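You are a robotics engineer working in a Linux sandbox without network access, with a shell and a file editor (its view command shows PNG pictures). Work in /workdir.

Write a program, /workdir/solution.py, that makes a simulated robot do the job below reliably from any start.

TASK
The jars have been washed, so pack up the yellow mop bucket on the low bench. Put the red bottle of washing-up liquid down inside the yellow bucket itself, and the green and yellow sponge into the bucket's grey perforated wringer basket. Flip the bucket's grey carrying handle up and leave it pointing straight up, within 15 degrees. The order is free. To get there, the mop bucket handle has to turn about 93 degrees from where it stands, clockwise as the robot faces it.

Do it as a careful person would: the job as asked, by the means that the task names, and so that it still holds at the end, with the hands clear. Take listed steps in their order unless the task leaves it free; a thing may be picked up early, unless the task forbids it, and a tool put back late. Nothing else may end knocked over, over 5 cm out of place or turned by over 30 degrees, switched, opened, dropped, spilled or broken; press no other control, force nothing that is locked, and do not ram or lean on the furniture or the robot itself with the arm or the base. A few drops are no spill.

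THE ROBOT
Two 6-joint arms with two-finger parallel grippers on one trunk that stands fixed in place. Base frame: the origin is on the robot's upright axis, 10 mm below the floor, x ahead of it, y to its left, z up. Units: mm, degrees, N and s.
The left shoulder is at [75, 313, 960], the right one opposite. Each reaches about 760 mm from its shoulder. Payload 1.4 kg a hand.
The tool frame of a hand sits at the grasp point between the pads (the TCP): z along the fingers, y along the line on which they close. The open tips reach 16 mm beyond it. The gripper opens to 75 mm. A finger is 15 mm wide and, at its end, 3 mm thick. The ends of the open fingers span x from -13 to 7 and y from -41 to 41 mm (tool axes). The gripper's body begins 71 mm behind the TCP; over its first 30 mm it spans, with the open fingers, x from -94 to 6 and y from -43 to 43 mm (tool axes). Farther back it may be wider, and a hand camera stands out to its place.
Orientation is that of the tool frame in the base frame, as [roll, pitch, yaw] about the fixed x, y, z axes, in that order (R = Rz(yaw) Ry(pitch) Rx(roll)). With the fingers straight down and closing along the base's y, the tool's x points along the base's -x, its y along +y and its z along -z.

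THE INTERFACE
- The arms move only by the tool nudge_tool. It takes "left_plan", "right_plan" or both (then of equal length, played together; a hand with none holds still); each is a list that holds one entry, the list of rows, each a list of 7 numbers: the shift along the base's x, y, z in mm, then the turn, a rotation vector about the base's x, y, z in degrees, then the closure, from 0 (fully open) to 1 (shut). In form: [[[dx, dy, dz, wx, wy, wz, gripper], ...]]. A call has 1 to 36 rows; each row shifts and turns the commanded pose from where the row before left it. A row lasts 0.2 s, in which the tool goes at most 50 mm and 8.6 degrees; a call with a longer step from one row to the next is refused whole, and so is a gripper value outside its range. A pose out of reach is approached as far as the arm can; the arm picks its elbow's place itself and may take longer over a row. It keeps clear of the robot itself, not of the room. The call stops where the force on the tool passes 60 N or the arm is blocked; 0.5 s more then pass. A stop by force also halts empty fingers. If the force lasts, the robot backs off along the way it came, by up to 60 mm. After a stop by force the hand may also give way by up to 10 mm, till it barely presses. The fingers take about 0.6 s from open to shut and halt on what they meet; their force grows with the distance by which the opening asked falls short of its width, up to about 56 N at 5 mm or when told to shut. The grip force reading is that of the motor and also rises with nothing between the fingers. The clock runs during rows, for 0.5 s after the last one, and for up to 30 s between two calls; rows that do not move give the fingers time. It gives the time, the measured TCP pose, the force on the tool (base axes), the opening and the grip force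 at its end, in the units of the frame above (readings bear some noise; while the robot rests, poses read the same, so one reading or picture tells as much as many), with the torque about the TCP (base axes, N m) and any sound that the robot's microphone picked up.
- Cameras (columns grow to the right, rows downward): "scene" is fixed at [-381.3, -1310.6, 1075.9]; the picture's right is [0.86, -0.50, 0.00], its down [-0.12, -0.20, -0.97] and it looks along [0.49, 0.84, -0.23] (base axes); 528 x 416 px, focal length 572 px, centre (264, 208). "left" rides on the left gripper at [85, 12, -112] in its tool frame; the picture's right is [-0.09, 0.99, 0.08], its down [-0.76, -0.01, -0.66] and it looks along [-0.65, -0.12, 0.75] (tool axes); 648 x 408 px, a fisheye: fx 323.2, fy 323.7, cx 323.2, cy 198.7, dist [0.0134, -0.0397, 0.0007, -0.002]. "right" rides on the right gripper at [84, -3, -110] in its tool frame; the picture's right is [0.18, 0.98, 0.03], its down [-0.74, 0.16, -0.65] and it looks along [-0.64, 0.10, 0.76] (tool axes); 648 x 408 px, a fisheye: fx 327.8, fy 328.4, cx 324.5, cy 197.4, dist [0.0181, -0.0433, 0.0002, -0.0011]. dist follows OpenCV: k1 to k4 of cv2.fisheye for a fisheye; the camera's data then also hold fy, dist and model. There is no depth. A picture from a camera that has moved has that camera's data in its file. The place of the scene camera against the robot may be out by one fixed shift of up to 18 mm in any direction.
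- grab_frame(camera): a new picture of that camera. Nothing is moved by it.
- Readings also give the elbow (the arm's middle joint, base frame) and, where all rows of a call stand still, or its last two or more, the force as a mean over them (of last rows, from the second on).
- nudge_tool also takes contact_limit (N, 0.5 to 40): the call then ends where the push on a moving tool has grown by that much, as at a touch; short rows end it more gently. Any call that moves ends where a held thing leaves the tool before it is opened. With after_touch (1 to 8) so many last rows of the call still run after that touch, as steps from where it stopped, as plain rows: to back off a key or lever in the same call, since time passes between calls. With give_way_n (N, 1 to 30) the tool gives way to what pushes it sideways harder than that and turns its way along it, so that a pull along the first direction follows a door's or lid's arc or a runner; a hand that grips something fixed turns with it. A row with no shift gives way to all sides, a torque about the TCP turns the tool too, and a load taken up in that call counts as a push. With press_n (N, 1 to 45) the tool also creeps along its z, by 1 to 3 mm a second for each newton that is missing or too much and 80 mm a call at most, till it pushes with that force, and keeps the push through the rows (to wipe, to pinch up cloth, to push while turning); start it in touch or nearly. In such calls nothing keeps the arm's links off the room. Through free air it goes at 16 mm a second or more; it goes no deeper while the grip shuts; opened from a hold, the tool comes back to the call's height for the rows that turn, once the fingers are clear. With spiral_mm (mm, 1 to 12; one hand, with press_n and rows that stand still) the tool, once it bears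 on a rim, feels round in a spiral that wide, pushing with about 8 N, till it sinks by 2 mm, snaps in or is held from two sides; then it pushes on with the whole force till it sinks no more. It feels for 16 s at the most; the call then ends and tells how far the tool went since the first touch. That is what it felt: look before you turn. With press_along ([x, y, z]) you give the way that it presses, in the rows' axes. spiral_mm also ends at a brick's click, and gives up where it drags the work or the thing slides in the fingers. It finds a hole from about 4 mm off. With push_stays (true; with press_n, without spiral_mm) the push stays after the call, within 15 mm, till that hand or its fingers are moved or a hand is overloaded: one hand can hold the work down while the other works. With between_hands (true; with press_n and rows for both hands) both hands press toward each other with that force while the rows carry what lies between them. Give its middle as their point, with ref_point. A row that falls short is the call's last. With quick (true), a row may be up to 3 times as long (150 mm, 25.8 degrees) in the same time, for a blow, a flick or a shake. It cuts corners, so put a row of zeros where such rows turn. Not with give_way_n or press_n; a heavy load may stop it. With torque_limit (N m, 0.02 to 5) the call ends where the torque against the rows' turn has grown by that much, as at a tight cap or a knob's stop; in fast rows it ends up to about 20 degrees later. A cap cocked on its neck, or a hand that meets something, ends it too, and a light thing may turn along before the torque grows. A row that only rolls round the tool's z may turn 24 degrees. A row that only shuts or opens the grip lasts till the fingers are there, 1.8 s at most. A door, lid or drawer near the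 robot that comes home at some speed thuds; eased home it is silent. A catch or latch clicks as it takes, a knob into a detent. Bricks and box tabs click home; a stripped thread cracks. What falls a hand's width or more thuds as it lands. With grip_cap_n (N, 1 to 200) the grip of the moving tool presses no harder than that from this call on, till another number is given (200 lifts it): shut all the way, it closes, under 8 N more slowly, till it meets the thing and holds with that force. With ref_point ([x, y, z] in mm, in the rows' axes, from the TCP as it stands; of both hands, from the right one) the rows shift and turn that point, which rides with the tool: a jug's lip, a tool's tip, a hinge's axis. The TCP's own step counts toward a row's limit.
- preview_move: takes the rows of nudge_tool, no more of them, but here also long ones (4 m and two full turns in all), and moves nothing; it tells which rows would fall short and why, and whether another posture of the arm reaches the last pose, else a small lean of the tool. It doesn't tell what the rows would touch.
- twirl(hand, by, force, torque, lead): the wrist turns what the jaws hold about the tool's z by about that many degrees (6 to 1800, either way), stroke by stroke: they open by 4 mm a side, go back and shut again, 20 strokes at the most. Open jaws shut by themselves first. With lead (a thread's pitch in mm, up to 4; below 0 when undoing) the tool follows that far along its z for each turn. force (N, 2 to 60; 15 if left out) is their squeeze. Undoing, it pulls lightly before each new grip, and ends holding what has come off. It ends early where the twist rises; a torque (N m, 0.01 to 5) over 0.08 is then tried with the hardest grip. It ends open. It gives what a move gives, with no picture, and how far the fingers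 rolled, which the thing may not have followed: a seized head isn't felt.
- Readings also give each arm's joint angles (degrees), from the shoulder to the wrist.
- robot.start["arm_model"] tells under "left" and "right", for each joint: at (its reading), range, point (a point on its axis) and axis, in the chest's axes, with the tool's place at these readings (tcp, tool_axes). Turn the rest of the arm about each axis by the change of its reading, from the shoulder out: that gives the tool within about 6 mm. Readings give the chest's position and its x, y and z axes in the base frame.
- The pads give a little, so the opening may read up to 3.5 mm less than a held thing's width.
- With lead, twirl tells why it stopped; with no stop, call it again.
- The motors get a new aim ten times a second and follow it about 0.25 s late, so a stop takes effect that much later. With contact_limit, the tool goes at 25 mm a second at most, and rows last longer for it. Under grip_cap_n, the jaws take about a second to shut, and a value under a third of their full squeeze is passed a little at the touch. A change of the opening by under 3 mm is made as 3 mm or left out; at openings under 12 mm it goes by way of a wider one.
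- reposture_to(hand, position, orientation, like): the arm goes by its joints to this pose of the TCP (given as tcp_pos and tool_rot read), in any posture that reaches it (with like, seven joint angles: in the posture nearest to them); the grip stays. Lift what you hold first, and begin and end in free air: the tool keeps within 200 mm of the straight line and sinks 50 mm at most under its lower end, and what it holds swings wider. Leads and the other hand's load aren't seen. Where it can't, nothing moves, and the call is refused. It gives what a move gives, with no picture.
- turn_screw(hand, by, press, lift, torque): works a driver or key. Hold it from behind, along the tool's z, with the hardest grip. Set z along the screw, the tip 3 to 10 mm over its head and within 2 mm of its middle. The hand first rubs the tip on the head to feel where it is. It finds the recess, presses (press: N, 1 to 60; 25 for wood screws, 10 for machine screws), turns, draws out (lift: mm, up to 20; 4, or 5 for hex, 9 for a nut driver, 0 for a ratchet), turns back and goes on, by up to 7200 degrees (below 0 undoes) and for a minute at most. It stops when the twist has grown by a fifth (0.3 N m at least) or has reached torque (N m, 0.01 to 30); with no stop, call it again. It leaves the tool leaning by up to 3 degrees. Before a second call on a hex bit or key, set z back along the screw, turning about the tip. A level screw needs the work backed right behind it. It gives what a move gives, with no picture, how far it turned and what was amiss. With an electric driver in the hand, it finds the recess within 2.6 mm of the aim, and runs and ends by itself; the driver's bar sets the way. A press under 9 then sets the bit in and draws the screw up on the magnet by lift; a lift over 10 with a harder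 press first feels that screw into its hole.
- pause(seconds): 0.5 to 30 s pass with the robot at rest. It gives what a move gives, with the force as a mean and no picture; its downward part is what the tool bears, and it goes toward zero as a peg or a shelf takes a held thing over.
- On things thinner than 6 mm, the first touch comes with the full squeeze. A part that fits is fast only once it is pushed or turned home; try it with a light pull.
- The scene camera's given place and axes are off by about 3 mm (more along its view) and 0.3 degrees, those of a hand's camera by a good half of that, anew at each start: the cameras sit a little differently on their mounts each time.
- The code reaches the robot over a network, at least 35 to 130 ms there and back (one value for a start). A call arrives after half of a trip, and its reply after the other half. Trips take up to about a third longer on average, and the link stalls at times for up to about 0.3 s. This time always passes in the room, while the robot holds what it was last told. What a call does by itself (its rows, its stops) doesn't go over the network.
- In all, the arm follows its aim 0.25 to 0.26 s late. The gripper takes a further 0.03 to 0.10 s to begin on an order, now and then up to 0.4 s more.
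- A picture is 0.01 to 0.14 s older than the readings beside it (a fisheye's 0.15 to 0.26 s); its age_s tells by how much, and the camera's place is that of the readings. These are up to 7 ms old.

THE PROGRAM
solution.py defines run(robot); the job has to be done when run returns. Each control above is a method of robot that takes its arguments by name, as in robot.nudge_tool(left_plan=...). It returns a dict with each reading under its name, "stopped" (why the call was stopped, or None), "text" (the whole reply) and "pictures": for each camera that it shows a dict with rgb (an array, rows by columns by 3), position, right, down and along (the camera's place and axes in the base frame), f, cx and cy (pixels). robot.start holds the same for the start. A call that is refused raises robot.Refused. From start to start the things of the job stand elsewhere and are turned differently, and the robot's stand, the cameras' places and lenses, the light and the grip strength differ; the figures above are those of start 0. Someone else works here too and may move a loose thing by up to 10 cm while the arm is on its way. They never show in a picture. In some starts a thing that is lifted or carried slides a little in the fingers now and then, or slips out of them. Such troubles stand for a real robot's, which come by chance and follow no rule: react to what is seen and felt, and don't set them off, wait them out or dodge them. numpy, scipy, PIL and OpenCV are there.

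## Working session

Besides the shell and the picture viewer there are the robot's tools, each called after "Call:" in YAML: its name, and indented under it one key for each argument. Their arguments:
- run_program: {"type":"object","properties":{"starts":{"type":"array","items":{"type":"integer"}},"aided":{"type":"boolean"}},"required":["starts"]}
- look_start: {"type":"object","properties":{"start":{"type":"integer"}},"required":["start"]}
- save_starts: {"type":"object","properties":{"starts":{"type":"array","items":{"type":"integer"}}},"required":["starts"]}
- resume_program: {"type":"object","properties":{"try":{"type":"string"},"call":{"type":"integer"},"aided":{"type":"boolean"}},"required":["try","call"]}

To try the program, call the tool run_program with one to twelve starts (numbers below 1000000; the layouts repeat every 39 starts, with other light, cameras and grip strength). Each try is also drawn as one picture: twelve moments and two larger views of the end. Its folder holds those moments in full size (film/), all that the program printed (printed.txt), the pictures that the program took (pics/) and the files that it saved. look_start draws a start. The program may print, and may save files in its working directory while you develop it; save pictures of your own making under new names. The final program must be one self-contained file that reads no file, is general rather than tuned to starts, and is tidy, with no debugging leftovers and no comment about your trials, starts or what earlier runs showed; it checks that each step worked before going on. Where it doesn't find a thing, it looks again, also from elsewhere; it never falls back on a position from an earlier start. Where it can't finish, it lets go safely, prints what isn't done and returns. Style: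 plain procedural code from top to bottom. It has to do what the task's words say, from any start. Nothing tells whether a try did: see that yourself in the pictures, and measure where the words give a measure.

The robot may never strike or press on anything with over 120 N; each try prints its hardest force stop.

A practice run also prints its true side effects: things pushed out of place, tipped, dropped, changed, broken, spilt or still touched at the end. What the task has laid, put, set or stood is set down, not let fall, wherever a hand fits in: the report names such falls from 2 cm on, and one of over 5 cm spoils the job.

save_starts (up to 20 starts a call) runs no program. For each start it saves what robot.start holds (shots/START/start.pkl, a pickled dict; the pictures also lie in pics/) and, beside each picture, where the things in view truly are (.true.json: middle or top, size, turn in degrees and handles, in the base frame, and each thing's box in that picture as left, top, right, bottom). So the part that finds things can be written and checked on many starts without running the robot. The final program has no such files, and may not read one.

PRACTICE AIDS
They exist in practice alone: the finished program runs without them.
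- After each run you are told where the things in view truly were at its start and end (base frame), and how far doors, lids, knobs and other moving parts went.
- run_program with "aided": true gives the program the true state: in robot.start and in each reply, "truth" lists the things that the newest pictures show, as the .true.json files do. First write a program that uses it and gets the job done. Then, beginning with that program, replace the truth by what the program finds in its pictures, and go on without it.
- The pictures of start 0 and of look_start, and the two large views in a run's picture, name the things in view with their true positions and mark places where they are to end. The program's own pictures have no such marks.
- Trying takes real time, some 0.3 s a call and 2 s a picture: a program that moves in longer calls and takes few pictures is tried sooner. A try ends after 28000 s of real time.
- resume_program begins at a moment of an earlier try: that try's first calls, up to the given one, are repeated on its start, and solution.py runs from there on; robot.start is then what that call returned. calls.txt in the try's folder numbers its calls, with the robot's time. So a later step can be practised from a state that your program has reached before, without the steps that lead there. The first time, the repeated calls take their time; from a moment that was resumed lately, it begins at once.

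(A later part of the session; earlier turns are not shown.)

Call:
run_program:
  starts: [7944,7945,7946,7947,7948,7949,7950,7951,7952,7953,7954,7955]

```text
start 7944: the program ran to its end; ended at 356 s after 148 calls; force stops 0; side effects: none; picture: runs/106_start7944/film.png
truly, at the start (base frame, mm): washing-up liquid middle [492.0, 355.0, 492.0], turned 129.0 degrees; mop bucket top [555.0, 97.0, 383.0], turned -99.0 degrees; sponge middle [569.0, -263.0, 396.0]; mop bucket top [530.0, -56.0, 536.0], turned -99.0 degrees; mop bucket handle middle [449.0, 23.0, 620.0], turned to 93.0 degrees (shut 93.0, open -93.0)
truly, at the end (base frame, mm): washing-up liquid middle [557.0, 101.0, 496.0], turned 101.0 degrees; mop bucket top [555.0, 97.0, 383.0], turned -99.0 degrees; sponge middle [525.0, -61.0, 553.0]; mop bucket top [530.0, -56.0, 536.0], turned -99.0 degrees; mop bucket handle middle [539.0, 8.0, 718.0], turned to 0.8 degrees (shut 93.0, open -93.0); jar lid middle [554.0, -521.0, 796.0], turned -52.0 degrees
truly, parts that move: mop bucket handle turns from 93 (shut) to -93 (open) degrees: 93 at the start, 0.8 to 93 on the way, 0.8 at the end
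Done: the bucket is packed and its handle is up.

start 7945: the program ran to its end; ended at 298 s after 134 calls; force stops 0; side effects: none; picture: runs/106_start7945/film.png
truly, at the start (base frame, mm): washing-up liquid middle [512.0, 354.0, 501.0], turned -42.0 degrees; mop bucket top [550.0, 137.0, 392.0], turned -88.0 degrees; sponge middle [494.0, -224.0, 405.0]; mop bucket top [556.0, -17.0, 545.0], turned -88.0 degrees; mop bucket handle middle [461.0, 43.0, 629.0], turned to 93.0 degrees (shut 93.0, open -93.0)
truly, at the end (base frame, mm): washing-up liquid middle [547.0, 151.0, 505.0], turned -60.0 degrees; sponge middle [572.0, -18.0, 562.0]; mop bucket top [574.0, -13.0, 545.0], turned -85.0 degrees; mop bucket handle middle [558.0, 50.0, 726.0], turned to 6.5 degrees (shut 93.0, open -93.0); jar lid middle [624.0, -562.0, 805.0], turned -56.0 degrees
truly, parts that move: mop bucket handle turns from 93 (shut) to -93 (open) degrees: 93 at the start, 6.5 to 93 on the way, 6.5 at the end
Done: the bucket is packed and its handle is up.

start 7946: the program ran to its end; ended at 441 s after 183 calls; force stops 0; side effects: none; picture: runs/106_start7946/film.png
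truly, at the start (base frame, mm): washing-up liquid middle [501.0, 221.0, 498.0], turned 5.0 degrees; mop bucket top [633.0, 11.0, 390.0], turned -160.0 degrees; sponge middle [608.0, -228.0, 402.0]; mop bucket top [488.0, -42.0, 543.0], turned -160.0 degrees; mop bucket handle middle [517.0, 67.0, 627.0], turned to 93.0 degrees (shut 93.0, open -93.0)
truly, at the end (base frame, mm): washing-up liquid middle [645.0, 60.0, 502.0], turned -19.0 degrees; mop bucket top [649.0, 14.0, 390.0], turned -166.0 degrees; sponge middle [498.0, -31.0, 559.0]; mop bucket top [499.0, -24.0, 543.0], turned -166.0 degrees; mop bucket handle middle [561.0, -4.0, 724.0], turned to 2.6 degrees (shut 93.0, open -93.0); jar lid middle [594.0, -549.0, 803.0], turned -26.0 degrees
truly, parts that move: mop bucket handle turns from 93 (shut) to -93 (open) degrees: 93 at the start, 2.6 to 93 on the way, 2.6 at the end
Done: the bucket is packed and its handle is up.

start 7947: the program ran to its end; ended at 492 s after 205 calls; force stops 0; side effects: none; picture: runs/106_start7947/film.png
truly, at the start (base frame, mm): washing-up liquid middle [460.0, 301.0, 488.0], turned -36.0 degrees; mop bucket top [648.0, 21.0, 379.0], turned -151.0 degrees; sponge middle [387.0, -304.0, 392.0]; mop bucket top [512.0, -55.0, 532.0], turned -151.0 degrees; mop bucket handle middle [524.0, 58.0, 617.0], turned to 93.0 degrees (shut 93.0, open -93.0)
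truly, at the end (base frame, mm): washing-up liquid middle [637.0, 45.0, 492.0], turned -49.0 degrees; sponge middle [503.0, -54.0, 549.0]; mop bucket top [507.0, -56.0, 532.0], turned -150.0 degrees; mop bucket handle middle [563.0, -24.0, 714.0], turned to 0.2 degrees (shut 93.0, open -93.0); jar lid middle [527.0, -585.0, 792.0], turned -131.0 degrees
truly, parts that move: mop bucket handle turns from 93 (shut) to -93 (open) degrees: 93 at the start, 0.2 to 93 on the way, 0.2 at the end
Done: the bucket is packed and its handle is up.

start 7948: the program ran to its end; ended at 563 s after 231 calls; force stops 0; side effects: none; picture: runs/106_start7948/film.png
truly, at the start (base frame, mm): washing-up liquid middle [431.0, 313.0, 503.0], turned -49.0 degrees; sponge middle [461.0, -145.0, 407.0]; mop bucket top [610.0, 108.0, 548.0], turned 9.0 degrees; mop bucket handle middle [561.0, 7.0, 632.0], turned to 93.0 degrees (shut 93.0, open -93.0)
truly, at the end (base frame, mm): washing-up liquid middle [447.0, 59.0, 507.0], turned -29.0 degrees; sponge middle [602.0, 108.0, 564.0]; mop bucket top [607.0, 100.0, 548.0], turned 14.0 degrees; mop bucket handle middle [545.0, 81.0, 730.0], turned to 1.5 degrees (shut 93.0, open -93.0); jar lid middle [577.0, -506.0, 808.0], turned -141.0 degrees
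truly, parts that move: mop bucket handle turns from 93 (shut) to -93 (open) degrees: 93 at the start, 1.5 to 93 on the way, 1.5 at the end
Mishap: stopped in row 13 (left hand): the held thing left the tool; the commanded pose is now the measured one
Done: the bucket is packed and its handle is up.

start 7949: the program ran to its end; ended at 291 s after 134 calls; force stops 0; side effects: sponge was let fall 3 cm into its place; picture: runs/106_start7949/film.png
truly, at the start (base frame, mm): washing-up liquid middle [611.0, 265.0, 500.0], turned 139.0 degrees; sponge middle [385.0, -214.0, 404.0]; mop bucket top [644.0, 37.0, 545.0], turned -8.0 degrees; mop bucket handle middle [568.0, -46.0, 629.0], turned to 93.0 degrees (shut 93.0, open -93.0); jar lid middle [466.0, -570.0, 805.0], turned -104.0 degrees
truly, at the end (base frame, mm): washing-up liquid middle [474.0, 53.0, 504.0], turned 142.0 degrees; sponge middle [650.0, 35.0, 561.0]; mop bucket top [647.0, 39.0, 545.0], turned -6.0 degrees; mop bucket handle middle [582.0, 41.0, 727.0], turned to 3.0 degrees (shut 93.0, open -93.0); jar lid middle [466.0, -570.0, 805.0], turned -104.0 degrees
truly, parts that move: mop bucket handle turns from 93 (shut) to -93 (open) degrees: 93 at the start, 3 to 93 on the way, 3 at the end
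Done: the bucket is packed and its handle is up.

start 7950: the program ran to its end; ended at 434 s after 178 calls; force stops 0; side effects: none; picture: runs/106_start7950/film.png
truly, at the start (base frame, mm): washing-up liquid middle [442.0, 402.0, 501.0], turned 98.0 degrees; sponge middle [456.0, -275.0, 405.0]; mop bucket top [616.0, 29.0, 546.0], turned -86.0 degrees; mop bucket handle middle [519.0, 87.0, 630.0], turned to 93.0 degrees (shut 93.0, open -93.0)
truly, at the end (base frame, mm): washing-up liquid middle [587.0, 204.0, 505.0], turned 92.0 degrees; sponge middle [642.0, 29.0, 563.0]; mop bucket top [633.0, 35.0, 546.0], turned -79.0 degrees; mop bucket handle middle [615.0, 98.0, 727.0], turned to 3.9 degrees (shut 93.0, open -93.0); jar lid middle [507.0, -556.0, 806.0], turned -48.0 degrees
truly, parts that move: mop bucket handle turns from 93 (shut) to -93 (open) degrees: 93 at the start, 3.9 to 93 on the way, 3.9 at the end
Done: the bucket is packed and its handle is up.

start 7951: the program ran to its end; ended at 427 s after 178 calls; force stops 0; side effects: none; picture: runs/106_start7951/film.png
truly, at the start (base frame, mm): washing-up liquid middle [365.0, 397.0, 502.0], turned -98.0 degrees; mop bucket top [530.0, -11.0, 394.0], turned 74.0 degrees; sponge middle [472.0, -170.0, 406.0]; mop bucket top [571.0, 138.0, 547.0], turned 74.0 degrees; mop bucket handle middle [643.0, 50.0, 631.0], turned to 93.0 degrees (shut 93.0, open -93.0); jar lid middle [499.0, -450.0, 807.0], turned -83.0 degrees
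truly, at the end (base frame, mm): washing-up liquid middle [513.0, -24.0, 506.0], turned -131.0 degrees; sponge middle [466.0, -194.0, 406.0]; mop bucket top [560.0, 132.0, 547.0], turned 79.0 degrees; mop bucket handle middle [550.0, 68.0, 729.0], turned to 1.5 degrees (shut 93.0, open -93.0); jar lid middle [499.0, -450.0, 807.0], turned -83.0 degrees
truly, parts that move: mop bucket handle turns from 93 (shut) to -93 (open) degrees: 93 at the start, 1.5 to 93 on the way, 1.5 at the end
Mishap: the sponge is out of reach
Mishap: the sponge is out of reach
Mishap: the sponge is out of reach
Mishap: the sponge is out of reach
Mishap: the sponge is out of reach
Not done: putting the sponge in.

start 7952: the program ran to its end; ended at 607 s after 271 calls; force stops 0; side effects: sponge was let fall 3 cm into its place; picture: runs/106_start7952/film.png
truly, at the start (base frame, mm): washing-up liquid middle [478.0, 335.0, 499.0], turned -55.0 degrees; sponge middle [447.0, -293.0, 403.0]; mop bucket top [556.0, 137.0, 544.0], turned 89.0 degrees; mop bucket handle middle [648.0, 71.0, 628.0], turned to 93.0 degrees (shut 93.0, open -93.0)
truly, at the end (base frame, mm): washing-up liquid middle [515.0, -30.0, 503.0], turned -78.0 degrees; sponge middle [573.0, 137.0, 560.0]; mop bucket top [570.0, 131.0, 544.0], turned 76.0 degrees; mop bucket handle middle [645.0, 46.0, 628.0], turned to 93.0 degrees (shut 93.0, open -93.0); jar lid middle [587.0, -606.0, 804.0], turned -131.0 degrees
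truly, parts that move: mop bucket handle turns from 93 (shut) to -93 (open) degrees: 93 at the start, 9.7 to 93 on the way, 93 at the end
Mishap: stopped in row 11 (left hand): the held thing left the tool; the commanded pose is now the measured one
Mishap: the hand is caught on something
Mishap: the hand is caught on something
Done: the bucket is packed and its handle is up.

start 7953: the program ran to its end; ended at 290 s after 129 calls; force stops 0; side effects: none; picture: runs/106_start7953/film.png
truly, at the start (base frame, mm): washing-up liquid middle [398.0, 289.0, 488.0], turned -96.0 degrees; mop bucket top [606.0, 91.0, 379.0], turned -158.0 degrees; sponge middle [502.0, -172.0, 392.0]; mop bucket top [462.0, 33.0, 532.0], turned -158.0 degrees; mop bucket handle middle [487.0, 144.0, 617.0], turned to 93.0 degrees (shut 93.0, open -93.0)
truly, at the end (base frame, mm): washing-up liquid middle [603.0, 125.0, 492.0], turned -37.0 degrees; mop bucket top [606.0, 91.0, 379.0], turned -158.0 degrees; sponge middle [458.0, 29.0, 549.0]; mop bucket top [462.0, 33.0, 532.0], turned -158.0 degrees; mop bucket handle middle [522.0, 56.0, 714.0], turned to -0.6 degrees (shut 93.0, open -93.0); jar lid middle [590.0, -459.0, 792.0], turned -117.0 degrees
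truly, parts that move: mop bucket handle turns from 93 (shut) to -93 (open) degrees: 93 at the start, -0.6 to 93 on the way, -0.6 at the end
Done: the bucket is packed and its handle is up.

start 7954: the program ran to its end; ended at 392 s after 179 calls; force stops 0; side effects: none; picture: runs/106_start7954/film.png
truly, at the start (base frame, mm): washing-up liquid middle [437.0, 335.0, 486.0], turned -76.0 degrees; sponge middle [463.0, -241.0, 389.0]; mop bucket handle middle [518.0, 59.0, 614.0], turned to 93.0 degrees (shut 93.0, open -93.0)
truly, at the end (base frame, mm): washing-up liquid middle [572.0, 177.0, 490.0], turned -10.0 degrees; sponge middle [622.0, 10.0, 546.0]; mop bucket top [627.0, 10.0, 530.0], turned -79.0 degrees; mop bucket handle middle [608.0, 72.0, 712.0], turned to 4.4 degrees (shut 93.0, open -93.0); jar lid middle [471.0, -554.0, 790.0], turned -111.0 degrees
truly, parts that move: mop bucket handle turns from 93 (shut) to -93 (open) degrees: 93 at the start, 4.4 to 93 on the way, 4.4 at the end
Mishap: stopped in row 7 (left hand): the held thing left the tool; the commanded pose is now the measured one
Mishap: stopped in row 7 (left hand): the held thing left the tool; the commanded pose is now the measured one
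Done: the bucket is packed and its handle is up.

start 7955: the program ran to its end; ended at 418 s after 180 calls; force stops 0; side effects: none; picture: runs/106_start7955/film.png
truly, at the start (base frame, mm): washing-up liquid middle [592.0, 350.0, 486.0], turned 26.0 degrees; mop bucket top [481.0, 11.0, 377.0], turned 12.0 degrees; sponge middle [443.0, -197.0, 389.0]; mop bucket top [633.0, 43.0, 530.0], turned 12.0 degrees; mop bucket handle middle [589.0, -61.0, 614.0], turned to 93.0 degrees (shut 93.0, open -93.0)
truly, at the end (base frame, mm): washing-up liquid middle [463.0, 27.0, 490.0], turned -2.0 degrees; sponge middle [629.0, 57.0, 546.0]; mop bucket top [630.0, 51.0, 530.0], turned 11.0 degrees; mop bucket handle middle [567.0, 36.0, 712.0], turned to 1.5 degrees (shut 93.0, open -93.0); jar lid middle [458.0, -531.0, 790.0], turned -68.0 degrees
truly, parts that move: mop bucket handle turns from 93 (shut) to -93 (open) degrees: 93 at the start, 1.5 to 93 on the way, 1.5 at the end
Done: the bucket is packed and its handle is up.
```

View /workdir/runs/106_start7952/film.png

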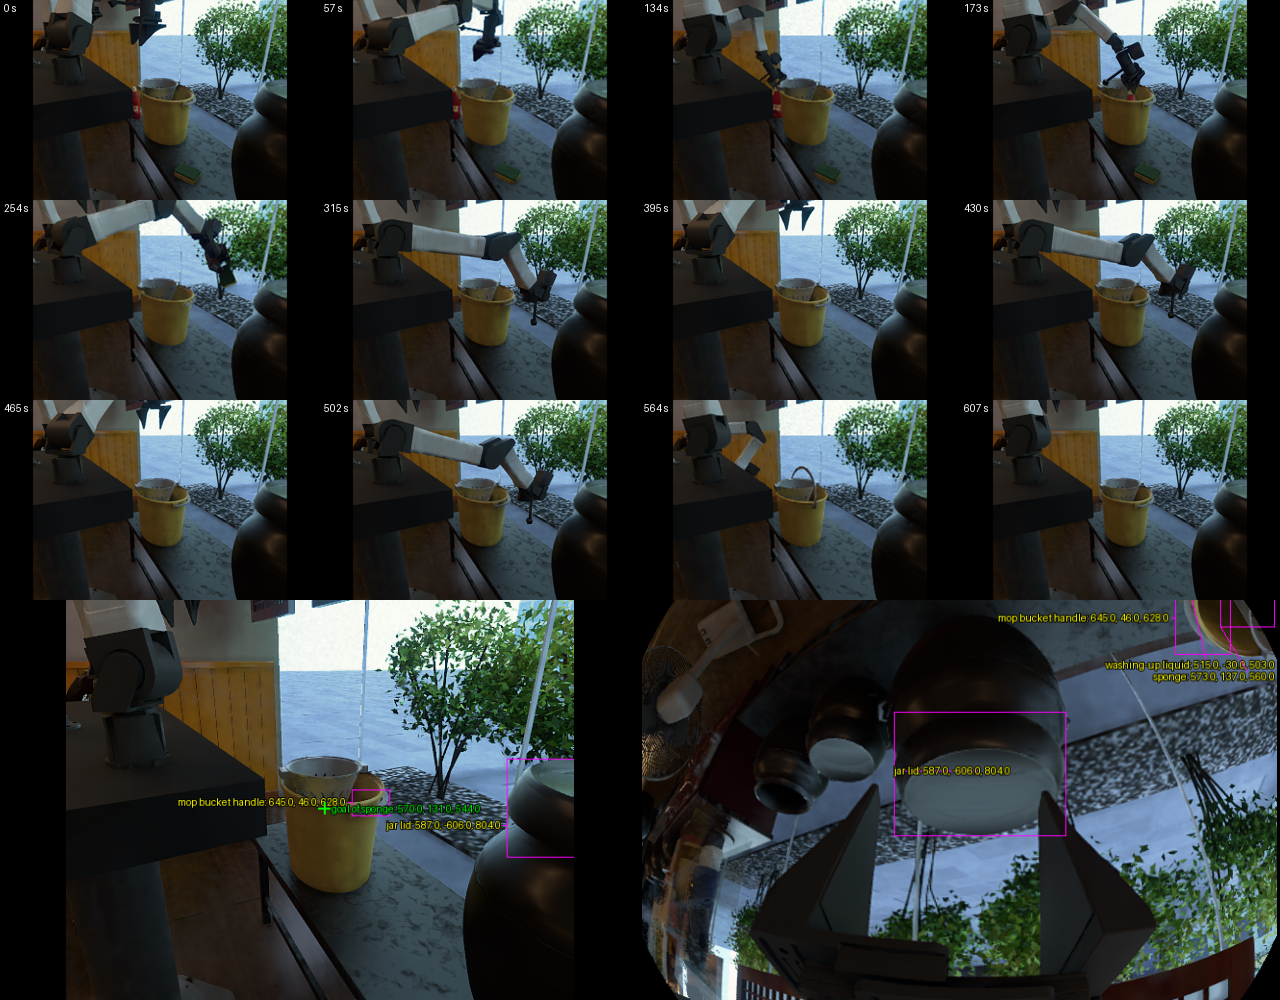

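View /workdir/runs/106_start7951/film.png

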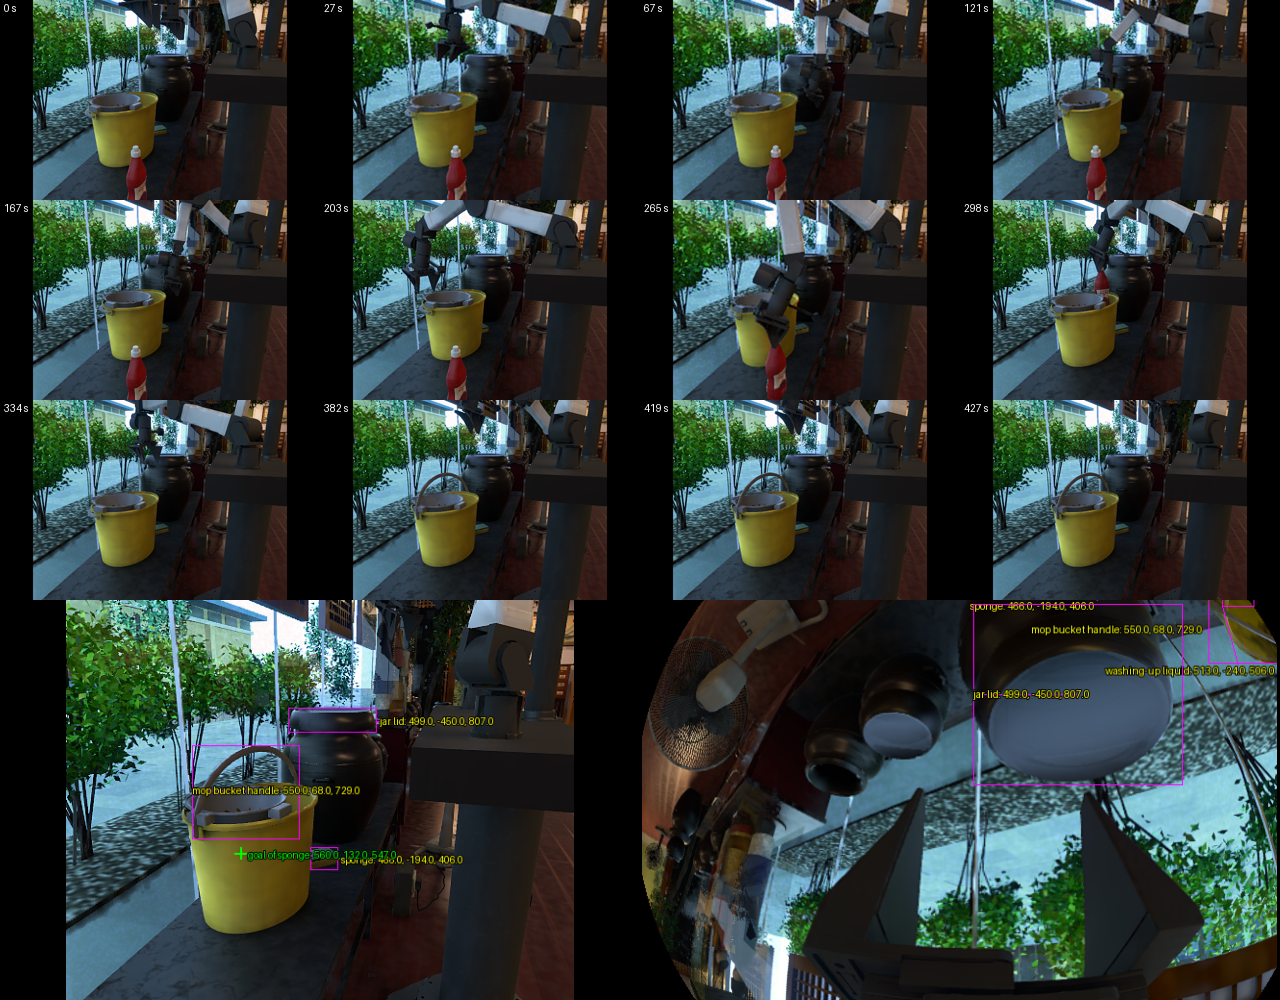

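```bash
cd /workdir && wc -l src/*.py && cat src/i_steps.py | sed -n 1,420p
```

```text
  141 src/a_head.py
  121 src/b_cam.py
  168 src/c_bucket.py
  108 src/e_room.py
  269 src/f_things.py
  203 src/g_move.py
  256 src/h_plan.py
  487 src/i_steps.py
 1753 total


# ---------------------------------------------------------------- the steps of the job

def inspect(robot, w, hand, target, distance):
    """Parks the other arm and looks down on a point with this one."""
    other = next(name for name in SIDE if name != hand)
    if not np.allclose(w[other]['goal'], PARK[other]):
        travel(robot, w, other, PARK[other])
    travel(robot, w, hand, plan_view(w, hand, target, distance))
    set_grip(robot, w, hand, OPEN)
    view = look(robot, w, hand)
    if view['tracked'] is not None:
        w['touching'] = False
    return view


def inspect_bucket(robot, w, hand):
    inspect(robot, w, hand, w['state'][:3] + 200 * UP, 420)


def calibrate(robot, w, hand):
    """Views of the bucket with the wrist turned either way, which tell the joints' errors apart."""
    views = []
    for roll, distance in ((-80, 480), (80, 400)):
        travel(robot, w, hand, plan_view(w, hand, w['state'][:3] + 200 * UP, distance, roll))
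        views.append(look(robot, w, hand))
    return views


def survey(robot, w, views):
    """Looks over the bench with each hand, for the jar, the loose things and how the handle stands."""
    close_views = []
    for hand, name in (('left', 'bottle'), ('right', 'sponge')):
        views.append(inspect(robot, w, hand, beside_bucket(w, 280 * SIDE[hand]), 680))
        w['jar'] = spot_jar(w, views)
        close_views += calibrate(robot, w, hand)
        w[name] = spot_thing(w, views[-1], name)
    angle, clarity = spot_handle(w, close_views)
    if abs(angle) < 70 and clarity > 5:
        w['handle'] = angle
    return True


def bucket_stays(robot, w, hand):
    before = bucket_pose(w['state'])
    for camera in (hand, 'scene'):
        look(robot, w, camera)
    return np.linalg.norm(carry(bucket_pose(w['state']) - before, vec([-120, 120], 0, 0)), axis=1).max() < 15


def check_bucket(robot, w, hand):
    if not bucket_stays(robot, w, hand):
        raise RuntimeError('the bucket has moved')


def find_bucket(robot, w, views):
    """Finds the bucket in the views, or else in new ones from high up on either side."""
    for azimuth in (-35, 0, -60, 30):
        if search_bucket(w, views):
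            return True
        for hand, side in SIDE.items():
            follow(robot, w, hand, [np.array([azimuth * side, 0, 85, 75, 90, 0])], 150)
        views[:] = [grab(robot, w, camera) for camera in ('scene', *SIDE)]
    return search_bucket(w, views)


def beside_bucket(w, left, ahead=0):
    away = unit(w['state'][:3] * [1, 1, 0])
    return w['state'][:3] + left * np.cross(UP, away) + ahead * away


def find_bottle_in_basket(robot, w, hand):
    """Tells if the bottle has fallen into the basket, and finds from three views how it rests there."""
    spot = in_basket(w, 110)
    views = [inspect(robot, w, hand, spot, 340)]
    if not shows_in(w, views[0], 'bottle', 'basket'):
        return False
    w['bottle'], aside = shift(spot), 120 * unit(np.cross(UP, spot - ARM_BASE[hand]))
    views += [inspect(robot, w, hand, spot + side * aside, 320) for side in (1, -1)]
    w['bottle'], match = spot_bottle_in_basket(w, views)
    if match < 0.5:
        raise RuntimeError('the bottle lies in the basket with no cap to take it by')
    return True


def find_thing(robot, w, name):
    """Looks for a thing on the bench, where it last was and then all round the bucket; for a bottle that has slipped
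    out, in the basket first. Gives the hand to take it."""
    hand = nearest_hand(w['state'][:3])
    if name == w['dropped'] == 'bottle' and find_bottle_in_basket(robot, w, hand):
        return hand
    side = 1 if name == 'bottle' else -1
    for left, ahead in ((None, None), (280, 0), (0, -200), (-280, 0), (200, 220), (-200, 220), (420, -150)):
        if left is not None:
            spot = beside_bucket(w, side * left, ahead)
            seen = spot_thing(w, inspect(robot, w, nearest_hand(spot), spot, 660), name)
            seen = spot_thing(w, look(robot, w, 'scene'), name) if seen is None else seen
        else:
            seen = w[name]
        for _ in range(3):
            if seen is None:
                break
            w[name], spot = seen, seen[:3, 3] + (name == 'bottle') * 60 * UP
            hand = nearest_hand(spot)
            seen = spot_thing(w, inspect(robot, w, hand, spot, 290), name)
            if seen is not None and np.linalg.norm((seen - w[name])[:3, 3]) < 40:
                w[name] = seen
                return hand
    raise RuntimeError(f'the {name} is not to be seen on the bench')


def haul(robot, w, hand, T, stroke):
    """Moves the tool from a pose by a stroke against a load, making up for the arm's give."""
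    slide(robot, w, hand, shift(stroke) @ T, 35)
    slide(robot, w, hand, shift(stroke + np.clip(-lag(w, hand) @ unit(stroke), 0, 45) * unit(stroke)) @ T, 35)


def push(robot, w, hand, spot, stroke, on_bucket=True):
    """Sets the shut fingertips down at a spot beside a thing, moves them by a stroke and lifts them."""
    cost, way_in, way_out = plan_push(w, hand, spot, stroke, on_bucket)
    if cost > 75:
        raise RuntimeError('there is no room for a push')
    set_grip(robot, w, hand, 0)
    travel(robot, w, hand, reachable(w, hand, way_in[-1]))
    check_bucket(robot, w, hand)
    w['touching'] = True
    for stage in (5, 3, 1):
        move_in(robot, w, hand, way_in[stage])
    slide(robot, w, hand, way_in[0], 35)
    haul(robot, w, hand, way_in[0], stroke)
    follow(robot, w, hand, reachable(w, hand, way_out), 50)


def draw_sponge_near(robot, w, hand, fault):
    """Wipes a far-off sponge toward the arm, the way that leaves the most room to take it. Tells if it did."""
    if span(hand, w['sponge'][:3, 3]) < 440:
        return False
    options = []
    for aside in (0, -35, 35):
        heading = bearing(hand, w['sponge'][:3, 3]) + aside
        stroke = -55 * vec(cos(heading), sin(heading), 0)
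        cost, way = plan_wipe(w, hand, stroke)
        faults = plan_grasp(dict(w, sponge=shift(stroke) @ w['sponge']), hand, 'sponge')[1:]
        options.append((sum(faults) + abs(aside) / 70 + lack(75, cost), way))
    least, (above, near, *wipe) = min(options, key=lambda entry: entry[0])
    if least > fault - 1:
        return False
    travel(robot, w, hand, reachable(w, hand, above))
    move_in(robot, w, hand, near)
    for T in wipe:
        slide(robot, w, hand, T, 35)
    return True


def drag(robot, w, hand, stroke):
    """Pinches the bucket's rim and draws it along, raised a little on that side so that it does not tip."""
    cost, T = plan_drag(w, hand, stroke)
    if cost > 90:
        raise RuntimeError('there is no room to move the bucket')
    travel(robot, w, hand, reachable(w, hand, shift(70 * UP) @ T))
    check_bucket(robot, w, hand)
    w['touching'] = True
    for height in (40, 0):
        move_in(robot, w, hand, shift(height * UP) @ T)
    try:
        set_grip(robot, w, hand, 0)
        slide(robot, w, hand, shift(8 * UP) @ T, 35, 3.5)
        haul(robot, w, hand, shift(8 * UP) @ T, stroke)
        relax(robot, w, hand)
        slide(robot, w, hand, shift(-8 * UP) @ tool_pose(w, hand), 35, 0.0)
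    finally:
        relax(robot, w, hand, 0.0)
        set_grip(robot, w, hand, OPEN)
    slide(robot, w, hand, shift(45 * UP) @ tool_pose(w, hand))


def slide_bucket(robot, w, stroke):
    """Drags the bucket by its rim or pushes it low on its wall, whichever there is more room for."""
    bucket = bucket_pose(w['state'])
    way, push_stroke = unit(stroke) @ bucket[:3, :3], stroke + 15 * unit(stroke)
    spot = carry(bucket, [120 * UP - way / np.hypot(way[0] / 168, way[1] / 124) - 18 * way])[0]
    drags = [(plan_drag(w, hand, stroke)[0] + 40 * ('bottle' in w['carrier']), hand, True) for hand in SIDE]
    pushes = [(plan_push(w, hand, spot, push_stroke)[0] + 5, hand, False) for hand in SIDE]
    _, hand, by_rim = min(drags + pushes)
    inspect_bucket(robot, w, hand)
    if np.linalg.norm(w['state'][:3] - bucket[:3, 3]) > 20:
        raise RuntimeError('the bucket has moved')
    if by_rim:
        drag(robot, w, hand, stroke)
    else:
        push(robot, w, hand, spot + w['state'][:3] - bucket[:3, 3], push_stroke)
    w['state'][:3] += stroke
    w['cov'][:4, :4] += np.diag([12.0, 12, 0, 5]) ** 2
    look(robot, w, 'scene')
    inspect_bucket(robot, w, hand)


def draw_bucket_near(robot, w, hand, name, fault):
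    """Draws the bucket toward the arm, as nearly lengthwise as may be, if that makes the room which the arm lacks.
    Tells if it did."""
    heading = bearing(hand, w['state'][:3])
    heading += np.clip((w['state'][3] - heading + 90) % 180 - 90, -35, 35)
    way, best = -vec(cos(heading), sin(heading), 0), (min(fault - 1.5, 9), 0)
    for distance in np.unique(np.minimum([30, 50, 70, 90, 115], MOST_DRAWN - (w['state'][:3] - w['home']) @ way)):
        if 12 < distance < 30 * best[0]:
            nearer = dict(w, state=w['state'] + np.r_[distance * way, np.zeros(25)])
            best = min(best, (sum(plan_grasp(nearer, hand, name)[1:]) + distance / 30, distance))
    if best[1]:
        slide_bucket(robot, w, best[1] * way)
    return best[1] > 0


def push_bucket_back(robot, w):
    """Pushes the bucket back if it has been drawn or nudged from its place. Tells if it is there."""
    if np.linalg.norm(w['home'] - w['state'][:3]) > 25:
        slide_bucket(robot, w, (w['home'] - w['state'][:3]) * [1, 1, 0])
    return np.linalg.norm(w['home'] - w['state'][:3]) <= 30


def take_hold(robot, w, hand, name, grasp):
    """Slides the open fingers round a thing and grips it."""
    slide(robot, w, hand, grasp, 60)
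    if settle(robot, w, hand):
        set_grip(robot, w, hand, 0 if name == 'bottle' else 22 + 29 * abs(w[name][2, 2]))
    if not holds(w, hand):
        set_grip(robot, w, hand, OPEN)
        slide(robot, w, hand, grasp @ BACK)
        raise RuntimeError(f'the fingers did not get round the {name}')


def pick_up(robot, w, hand, name, grasp):
    """Takes a last look from close by, grips the thing, lifts it a little and weighs it. A thing that seems far
    off its place is first looked for anew; if it still does, the error is the arm's own."""
    travel(robot, w, hand, reachable(w, hand, grasp @ BACK))
    for _ in range(2):
        moved = refit_thing(w, look(robot, w, hand), name)
        if moved is None or np.linalg.norm(moved) > (48 if w['mishaps'] else 28):
            raise RuntimeError(f'the {name} is no longer where it was')
        grasp, w[name] = shift(moved) @ np.array([grasp, w[name]])
        slide(robot, w, hand, grasp @ BACK, 60)
        settle(robot, w, hand)
    take_hold(robot, w, hand, name, grasp)
    w['held'], w['holding'] = inv(tool_pose(w, hand)) @ w[name], (hand, name)
    slide(robot, w, hand, shift(40 * UP) @ grasp, 70, 8.0 * (name == 'bottle'))
    settle(robot, w, hand)
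    if check_hold(robot, w) > (20 if w['mishaps'] else 7):
        raise RuntimeError(f'the {name} has slid down in the fingers')
    rise(robot, w, hand)


def spin_bottle(robot, w, hand):
    """Turns the lying bottle about its middle by a push on its foot, the way that brings its cap within reach."""
    middle, axis, options = w['bottle'][:3, 3], w['bottle'][:3, 2], []
    for way in (1, -1):
        turned = shift(middle) @ turn(50 * way * UP) @ shift(-middle) @ w['bottle']
        stroke = 105 * way * np.cross(axis, UP)
        spot = middle - 85 * axis - 0.6 * stroke
        cramped = plan_push(dict(w, bottle=None), hand, spot, stroke, on_bucket=False)[0] > 75
        hoist = plan_hoist(dict(w, bottle=turned), hand, middle + 87 * UP)[0]
        options.append(((cramped, hoist), spot, stroke, turned))
    _, spot, stroke, turned = min(options, key=lambda entry: entry[0])
    w['bottle'] = None
    push(robot, w, hand, spot, stroke, on_bucket=False)
    w['bottle'] = turned


def stand_up(robot, w, hand):
    """Hoists the fallen bottle by its cap, looks how it hangs, and stands it on the bench or in the basket."""
    on_bench = w['bottle'][2, 3] < w['state'][2] + BASKET_FLOOR[2]
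    middle = w['bottle'][:3, 3] + 87 * UP if on_bench else in_basket(w, 112)
    cost, way, hanging = plan_hoist(w, hand, middle)
    if cost > 60 and on_bench:
        spin_bottle(robot, w, hand)
        return
    if cost > 90:
        raise RuntimeError('the bottle cannot be reached in the basket')
    travel(robot, w, hand, reachable(w, hand, way[0] @ BACK))
    take_hold(robot, w, hand, 'bottle', way[0])
    slide(robot, w, hand, way[1], 50, 3.0)
    if not on_bench and not (settle(robot, w, hand) and bucket_stays(robot, w, hand)):
        slide(robot, w, hand, way[0], 35, 0.0)
        set_grip(robot, w, hand, OPEN)
        raise RuntimeError('the bucket comes along with the bottle')
    w['held'], w['holding'] = inv(way[-1]) @ hanging, (hand, 'bottle')
    w['bottle'] = shift(middle) @ turn(atan2(hanging[1, 0], hanging[0, 0]) * UP)
    follow(robot, w, hand, reachable(w, hand, way[2:]), 50, 6.0)
    settle(robot, w, hand)
    w['held'] = spot_swivel(w, look(robot, w, hand))
    check_hold(robot, w)
    put_back(robot, w, hand, 'bottle')


def set_down(robot, w, hand, name, T):
    """Lowers the held thing onto what is under T, lets that take its weight, and opens the fingers."""
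    slide(robot, w, hand, shift(-4 * UP) @ T, 35)
    for _ in range(1 + (name == 'bottle')):
        relax(robot, w, hand, 0.0)
    w['holding'], w[name] = None, tool_pose(w, hand) @ w['held']
    set_grip(robot, w, hand, RELEASE[name])


def put_back(robot, w, hand, name):
    T = w[name] @ inv(w['held'])
    if np.linalg.norm((T - tool_pose(w, hand))[:3, 3]) > 50:
        travel(robot, w, hand, reachable(w, hand, shift(40 * UP) @ T))
    set_down(robot, w, hand, name, T)
    set_grip(robot, w, hand, OPEN)
    slide(robot, w, hand, T @ BACK)


def leave_in(robot, w, hand, name, way):
    """Sets the held thing down and draws the fingers out along a way. The sponge can cling to them, so they feel
    for it just above its place; if it is there, that grip squares it and it is set down again."""
    for go in range(4):
        set_down(robot, w, hand, name, shift(3 * go * UP) @ way[0])
        w[name] = None
        relax(robot, w, hand)
        slide(robot, w, hand, shift((way[2] - way[0])[:3, 3]) @ tool_pose(w, hand), 50)
        if name == 'bottle' or go == 3:
            break
        set_grip(robot, w, hand, 49)
        if not holds(w, hand):
            break
        slide(robot, w, hand, way[1], 60)
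    set_grip(robot, w, hand, RELEASE[name])
    follow(robot, w, hand, reachable(w, hand, way[3:6]), 70)


def put_in(robot, w, hand, name):
    """Carries the held thing over the bucket, lowers it in stages with a check after each, and lets go."""
    for _ in range(3):
        way, fault = plan_place(w, hand, name)
        if fault > 13:
            raise RuntimeError(f'the place for the {name} is out of reach')
        travel(robot, w, hand, reachable(w, hand, bucket_pose(w['state']) @ way[-1]))
        if bucket_stays(robot, w, hand):
            break
    settle(robot, w, hand)
    w['touching'] = True
    for stage in (5, 3, 1):
        way = shift(check_hold(robot, w) * UP) @ way
        move_in(robot, w, hand, bucket_pose(w['state']) @ way[stage])
        check_bucket(robot, w, hand)
    leave_in(robot, w, hand, name, bucket_pose(w['state']) @ way)


def rise(robot, w, hand):
    """Lifts a hand that is over the bucket straight out of it, with what it holds."""
    T = tool_pose(w, hand)
    x, y, z = (inv(bucket_pose(w['state'])) @ T)[:3, 3]
    clear = {None: 335, 'sponge': 385, 'bottle': 505}[w['holding'] and w['holding'][1]]
    if ellipse_gap(x, y, *RIM[:2]) < 0 and z < clear:
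        slide(robot, w, hand, shift((clear - z) * UP) @ T, 70)


def is_packed(robot, w, name):
    """Looks in its place for a thing that was carried, from above and then past the basket from either side."""
    if name not in w['carrier']:
        return False
    place, x = ('basket', BASKET_X) if name == 'sponge' else ('bucket', -105)
    for aside, distance in ((0, 420), (-200, 520), (200, 520)):
        spot = carry(bucket_pose(w['state']), vec([x], aside, 185))[0]
        view = inspect(robot, w, nearest_hand(spot) if aside else w['carrier'][name], spot, distance)
        if name == w['dropped'] == 'bottle' and shows_in(w, view, name, 'basket'):
            break
        if shows_in(w, view, name, place):
            return True
    del w['carrier'][name]
    return False


def pack(robot, w, name):
    """One go at getting a thing to its place, or at bringing it or the bucket within reach. Tells if it is in."""
    if is_packed(robot, w, name):
        return True
    hand = find_thing(robot, w, name)
    if name == 'bottle' and tilt_of(w[name][:3, 2]) > 12:
        w['touching'] = True
        stand_up(robot, w, hand)
        inspect_bucket(robot, w, hand)
        return False
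    grasp, pick_fault, place_fault = plan_grasp(w, hand, name)
    fault = pick_fault + place_fault
    if name == 'sponge' and fault > 1 and draw_sponge_near(robot, w, hand, fault):
        return False
    if pick_fault > 10:
        raise RuntimeError(f'the {name} is out of reach')
    if place_fault > 2 and draw_bucket_near(robot, w, hand, name, fault):
        return False
    if place_fault > 11:
        raise RuntimeError(f'the place for the {name} is out of reach')
    pick_up(robot, w, hand, name, grasp)
    w['carrier'][name], w['dropped'] = hand, None
    put_in(robot, w, hand, name)
    return is_packed(robot, w, name)


def swing_handle(robot, w):
    """One stroke of the shut fingers that wedges under the handle and swings it upright. Gives the hand used."""
    (_, p), hand = min(((plan_handle(w, hand), hand) for hand in SIDE), key=lambda entry: entry[0][0])

    def touching(angles, off):
        T, _, out = handle_stroke(w, hand, p[None], np.array(angles, float))
        return shift(off * out[:, 0]) @ T[:, 0]

    face = np.sign(w['handle'])
    start = np.clip(w['handle'] + 10 * face, -HANDLE_DOWN, HANDLE_DOWN)
    inspect(robot, w, hand, w['state'][:3] + 250 * UP, 400)
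    set_grip(robot, w, hand, 0)
    travel(robot, w, hand, reachable(w, hand, shift(40 * UP) @ touching([start], 35)[0]))
    check_bucket(robot, w, hand)
    w['touching'] = True
    move_in(robot, w, hand, touching([start], 25)[0])
    follow(robot, w, hand, reachable(w, hand, touching(np.linspace(start, 0, 16), -8)), 35)
    follow(robot, w, hand, reachable(w, hand, np.r_[touching([10 * face], -8), touching([15 * face], 45)]), 60)
    w['handle'] = 0.0
    return hand
```

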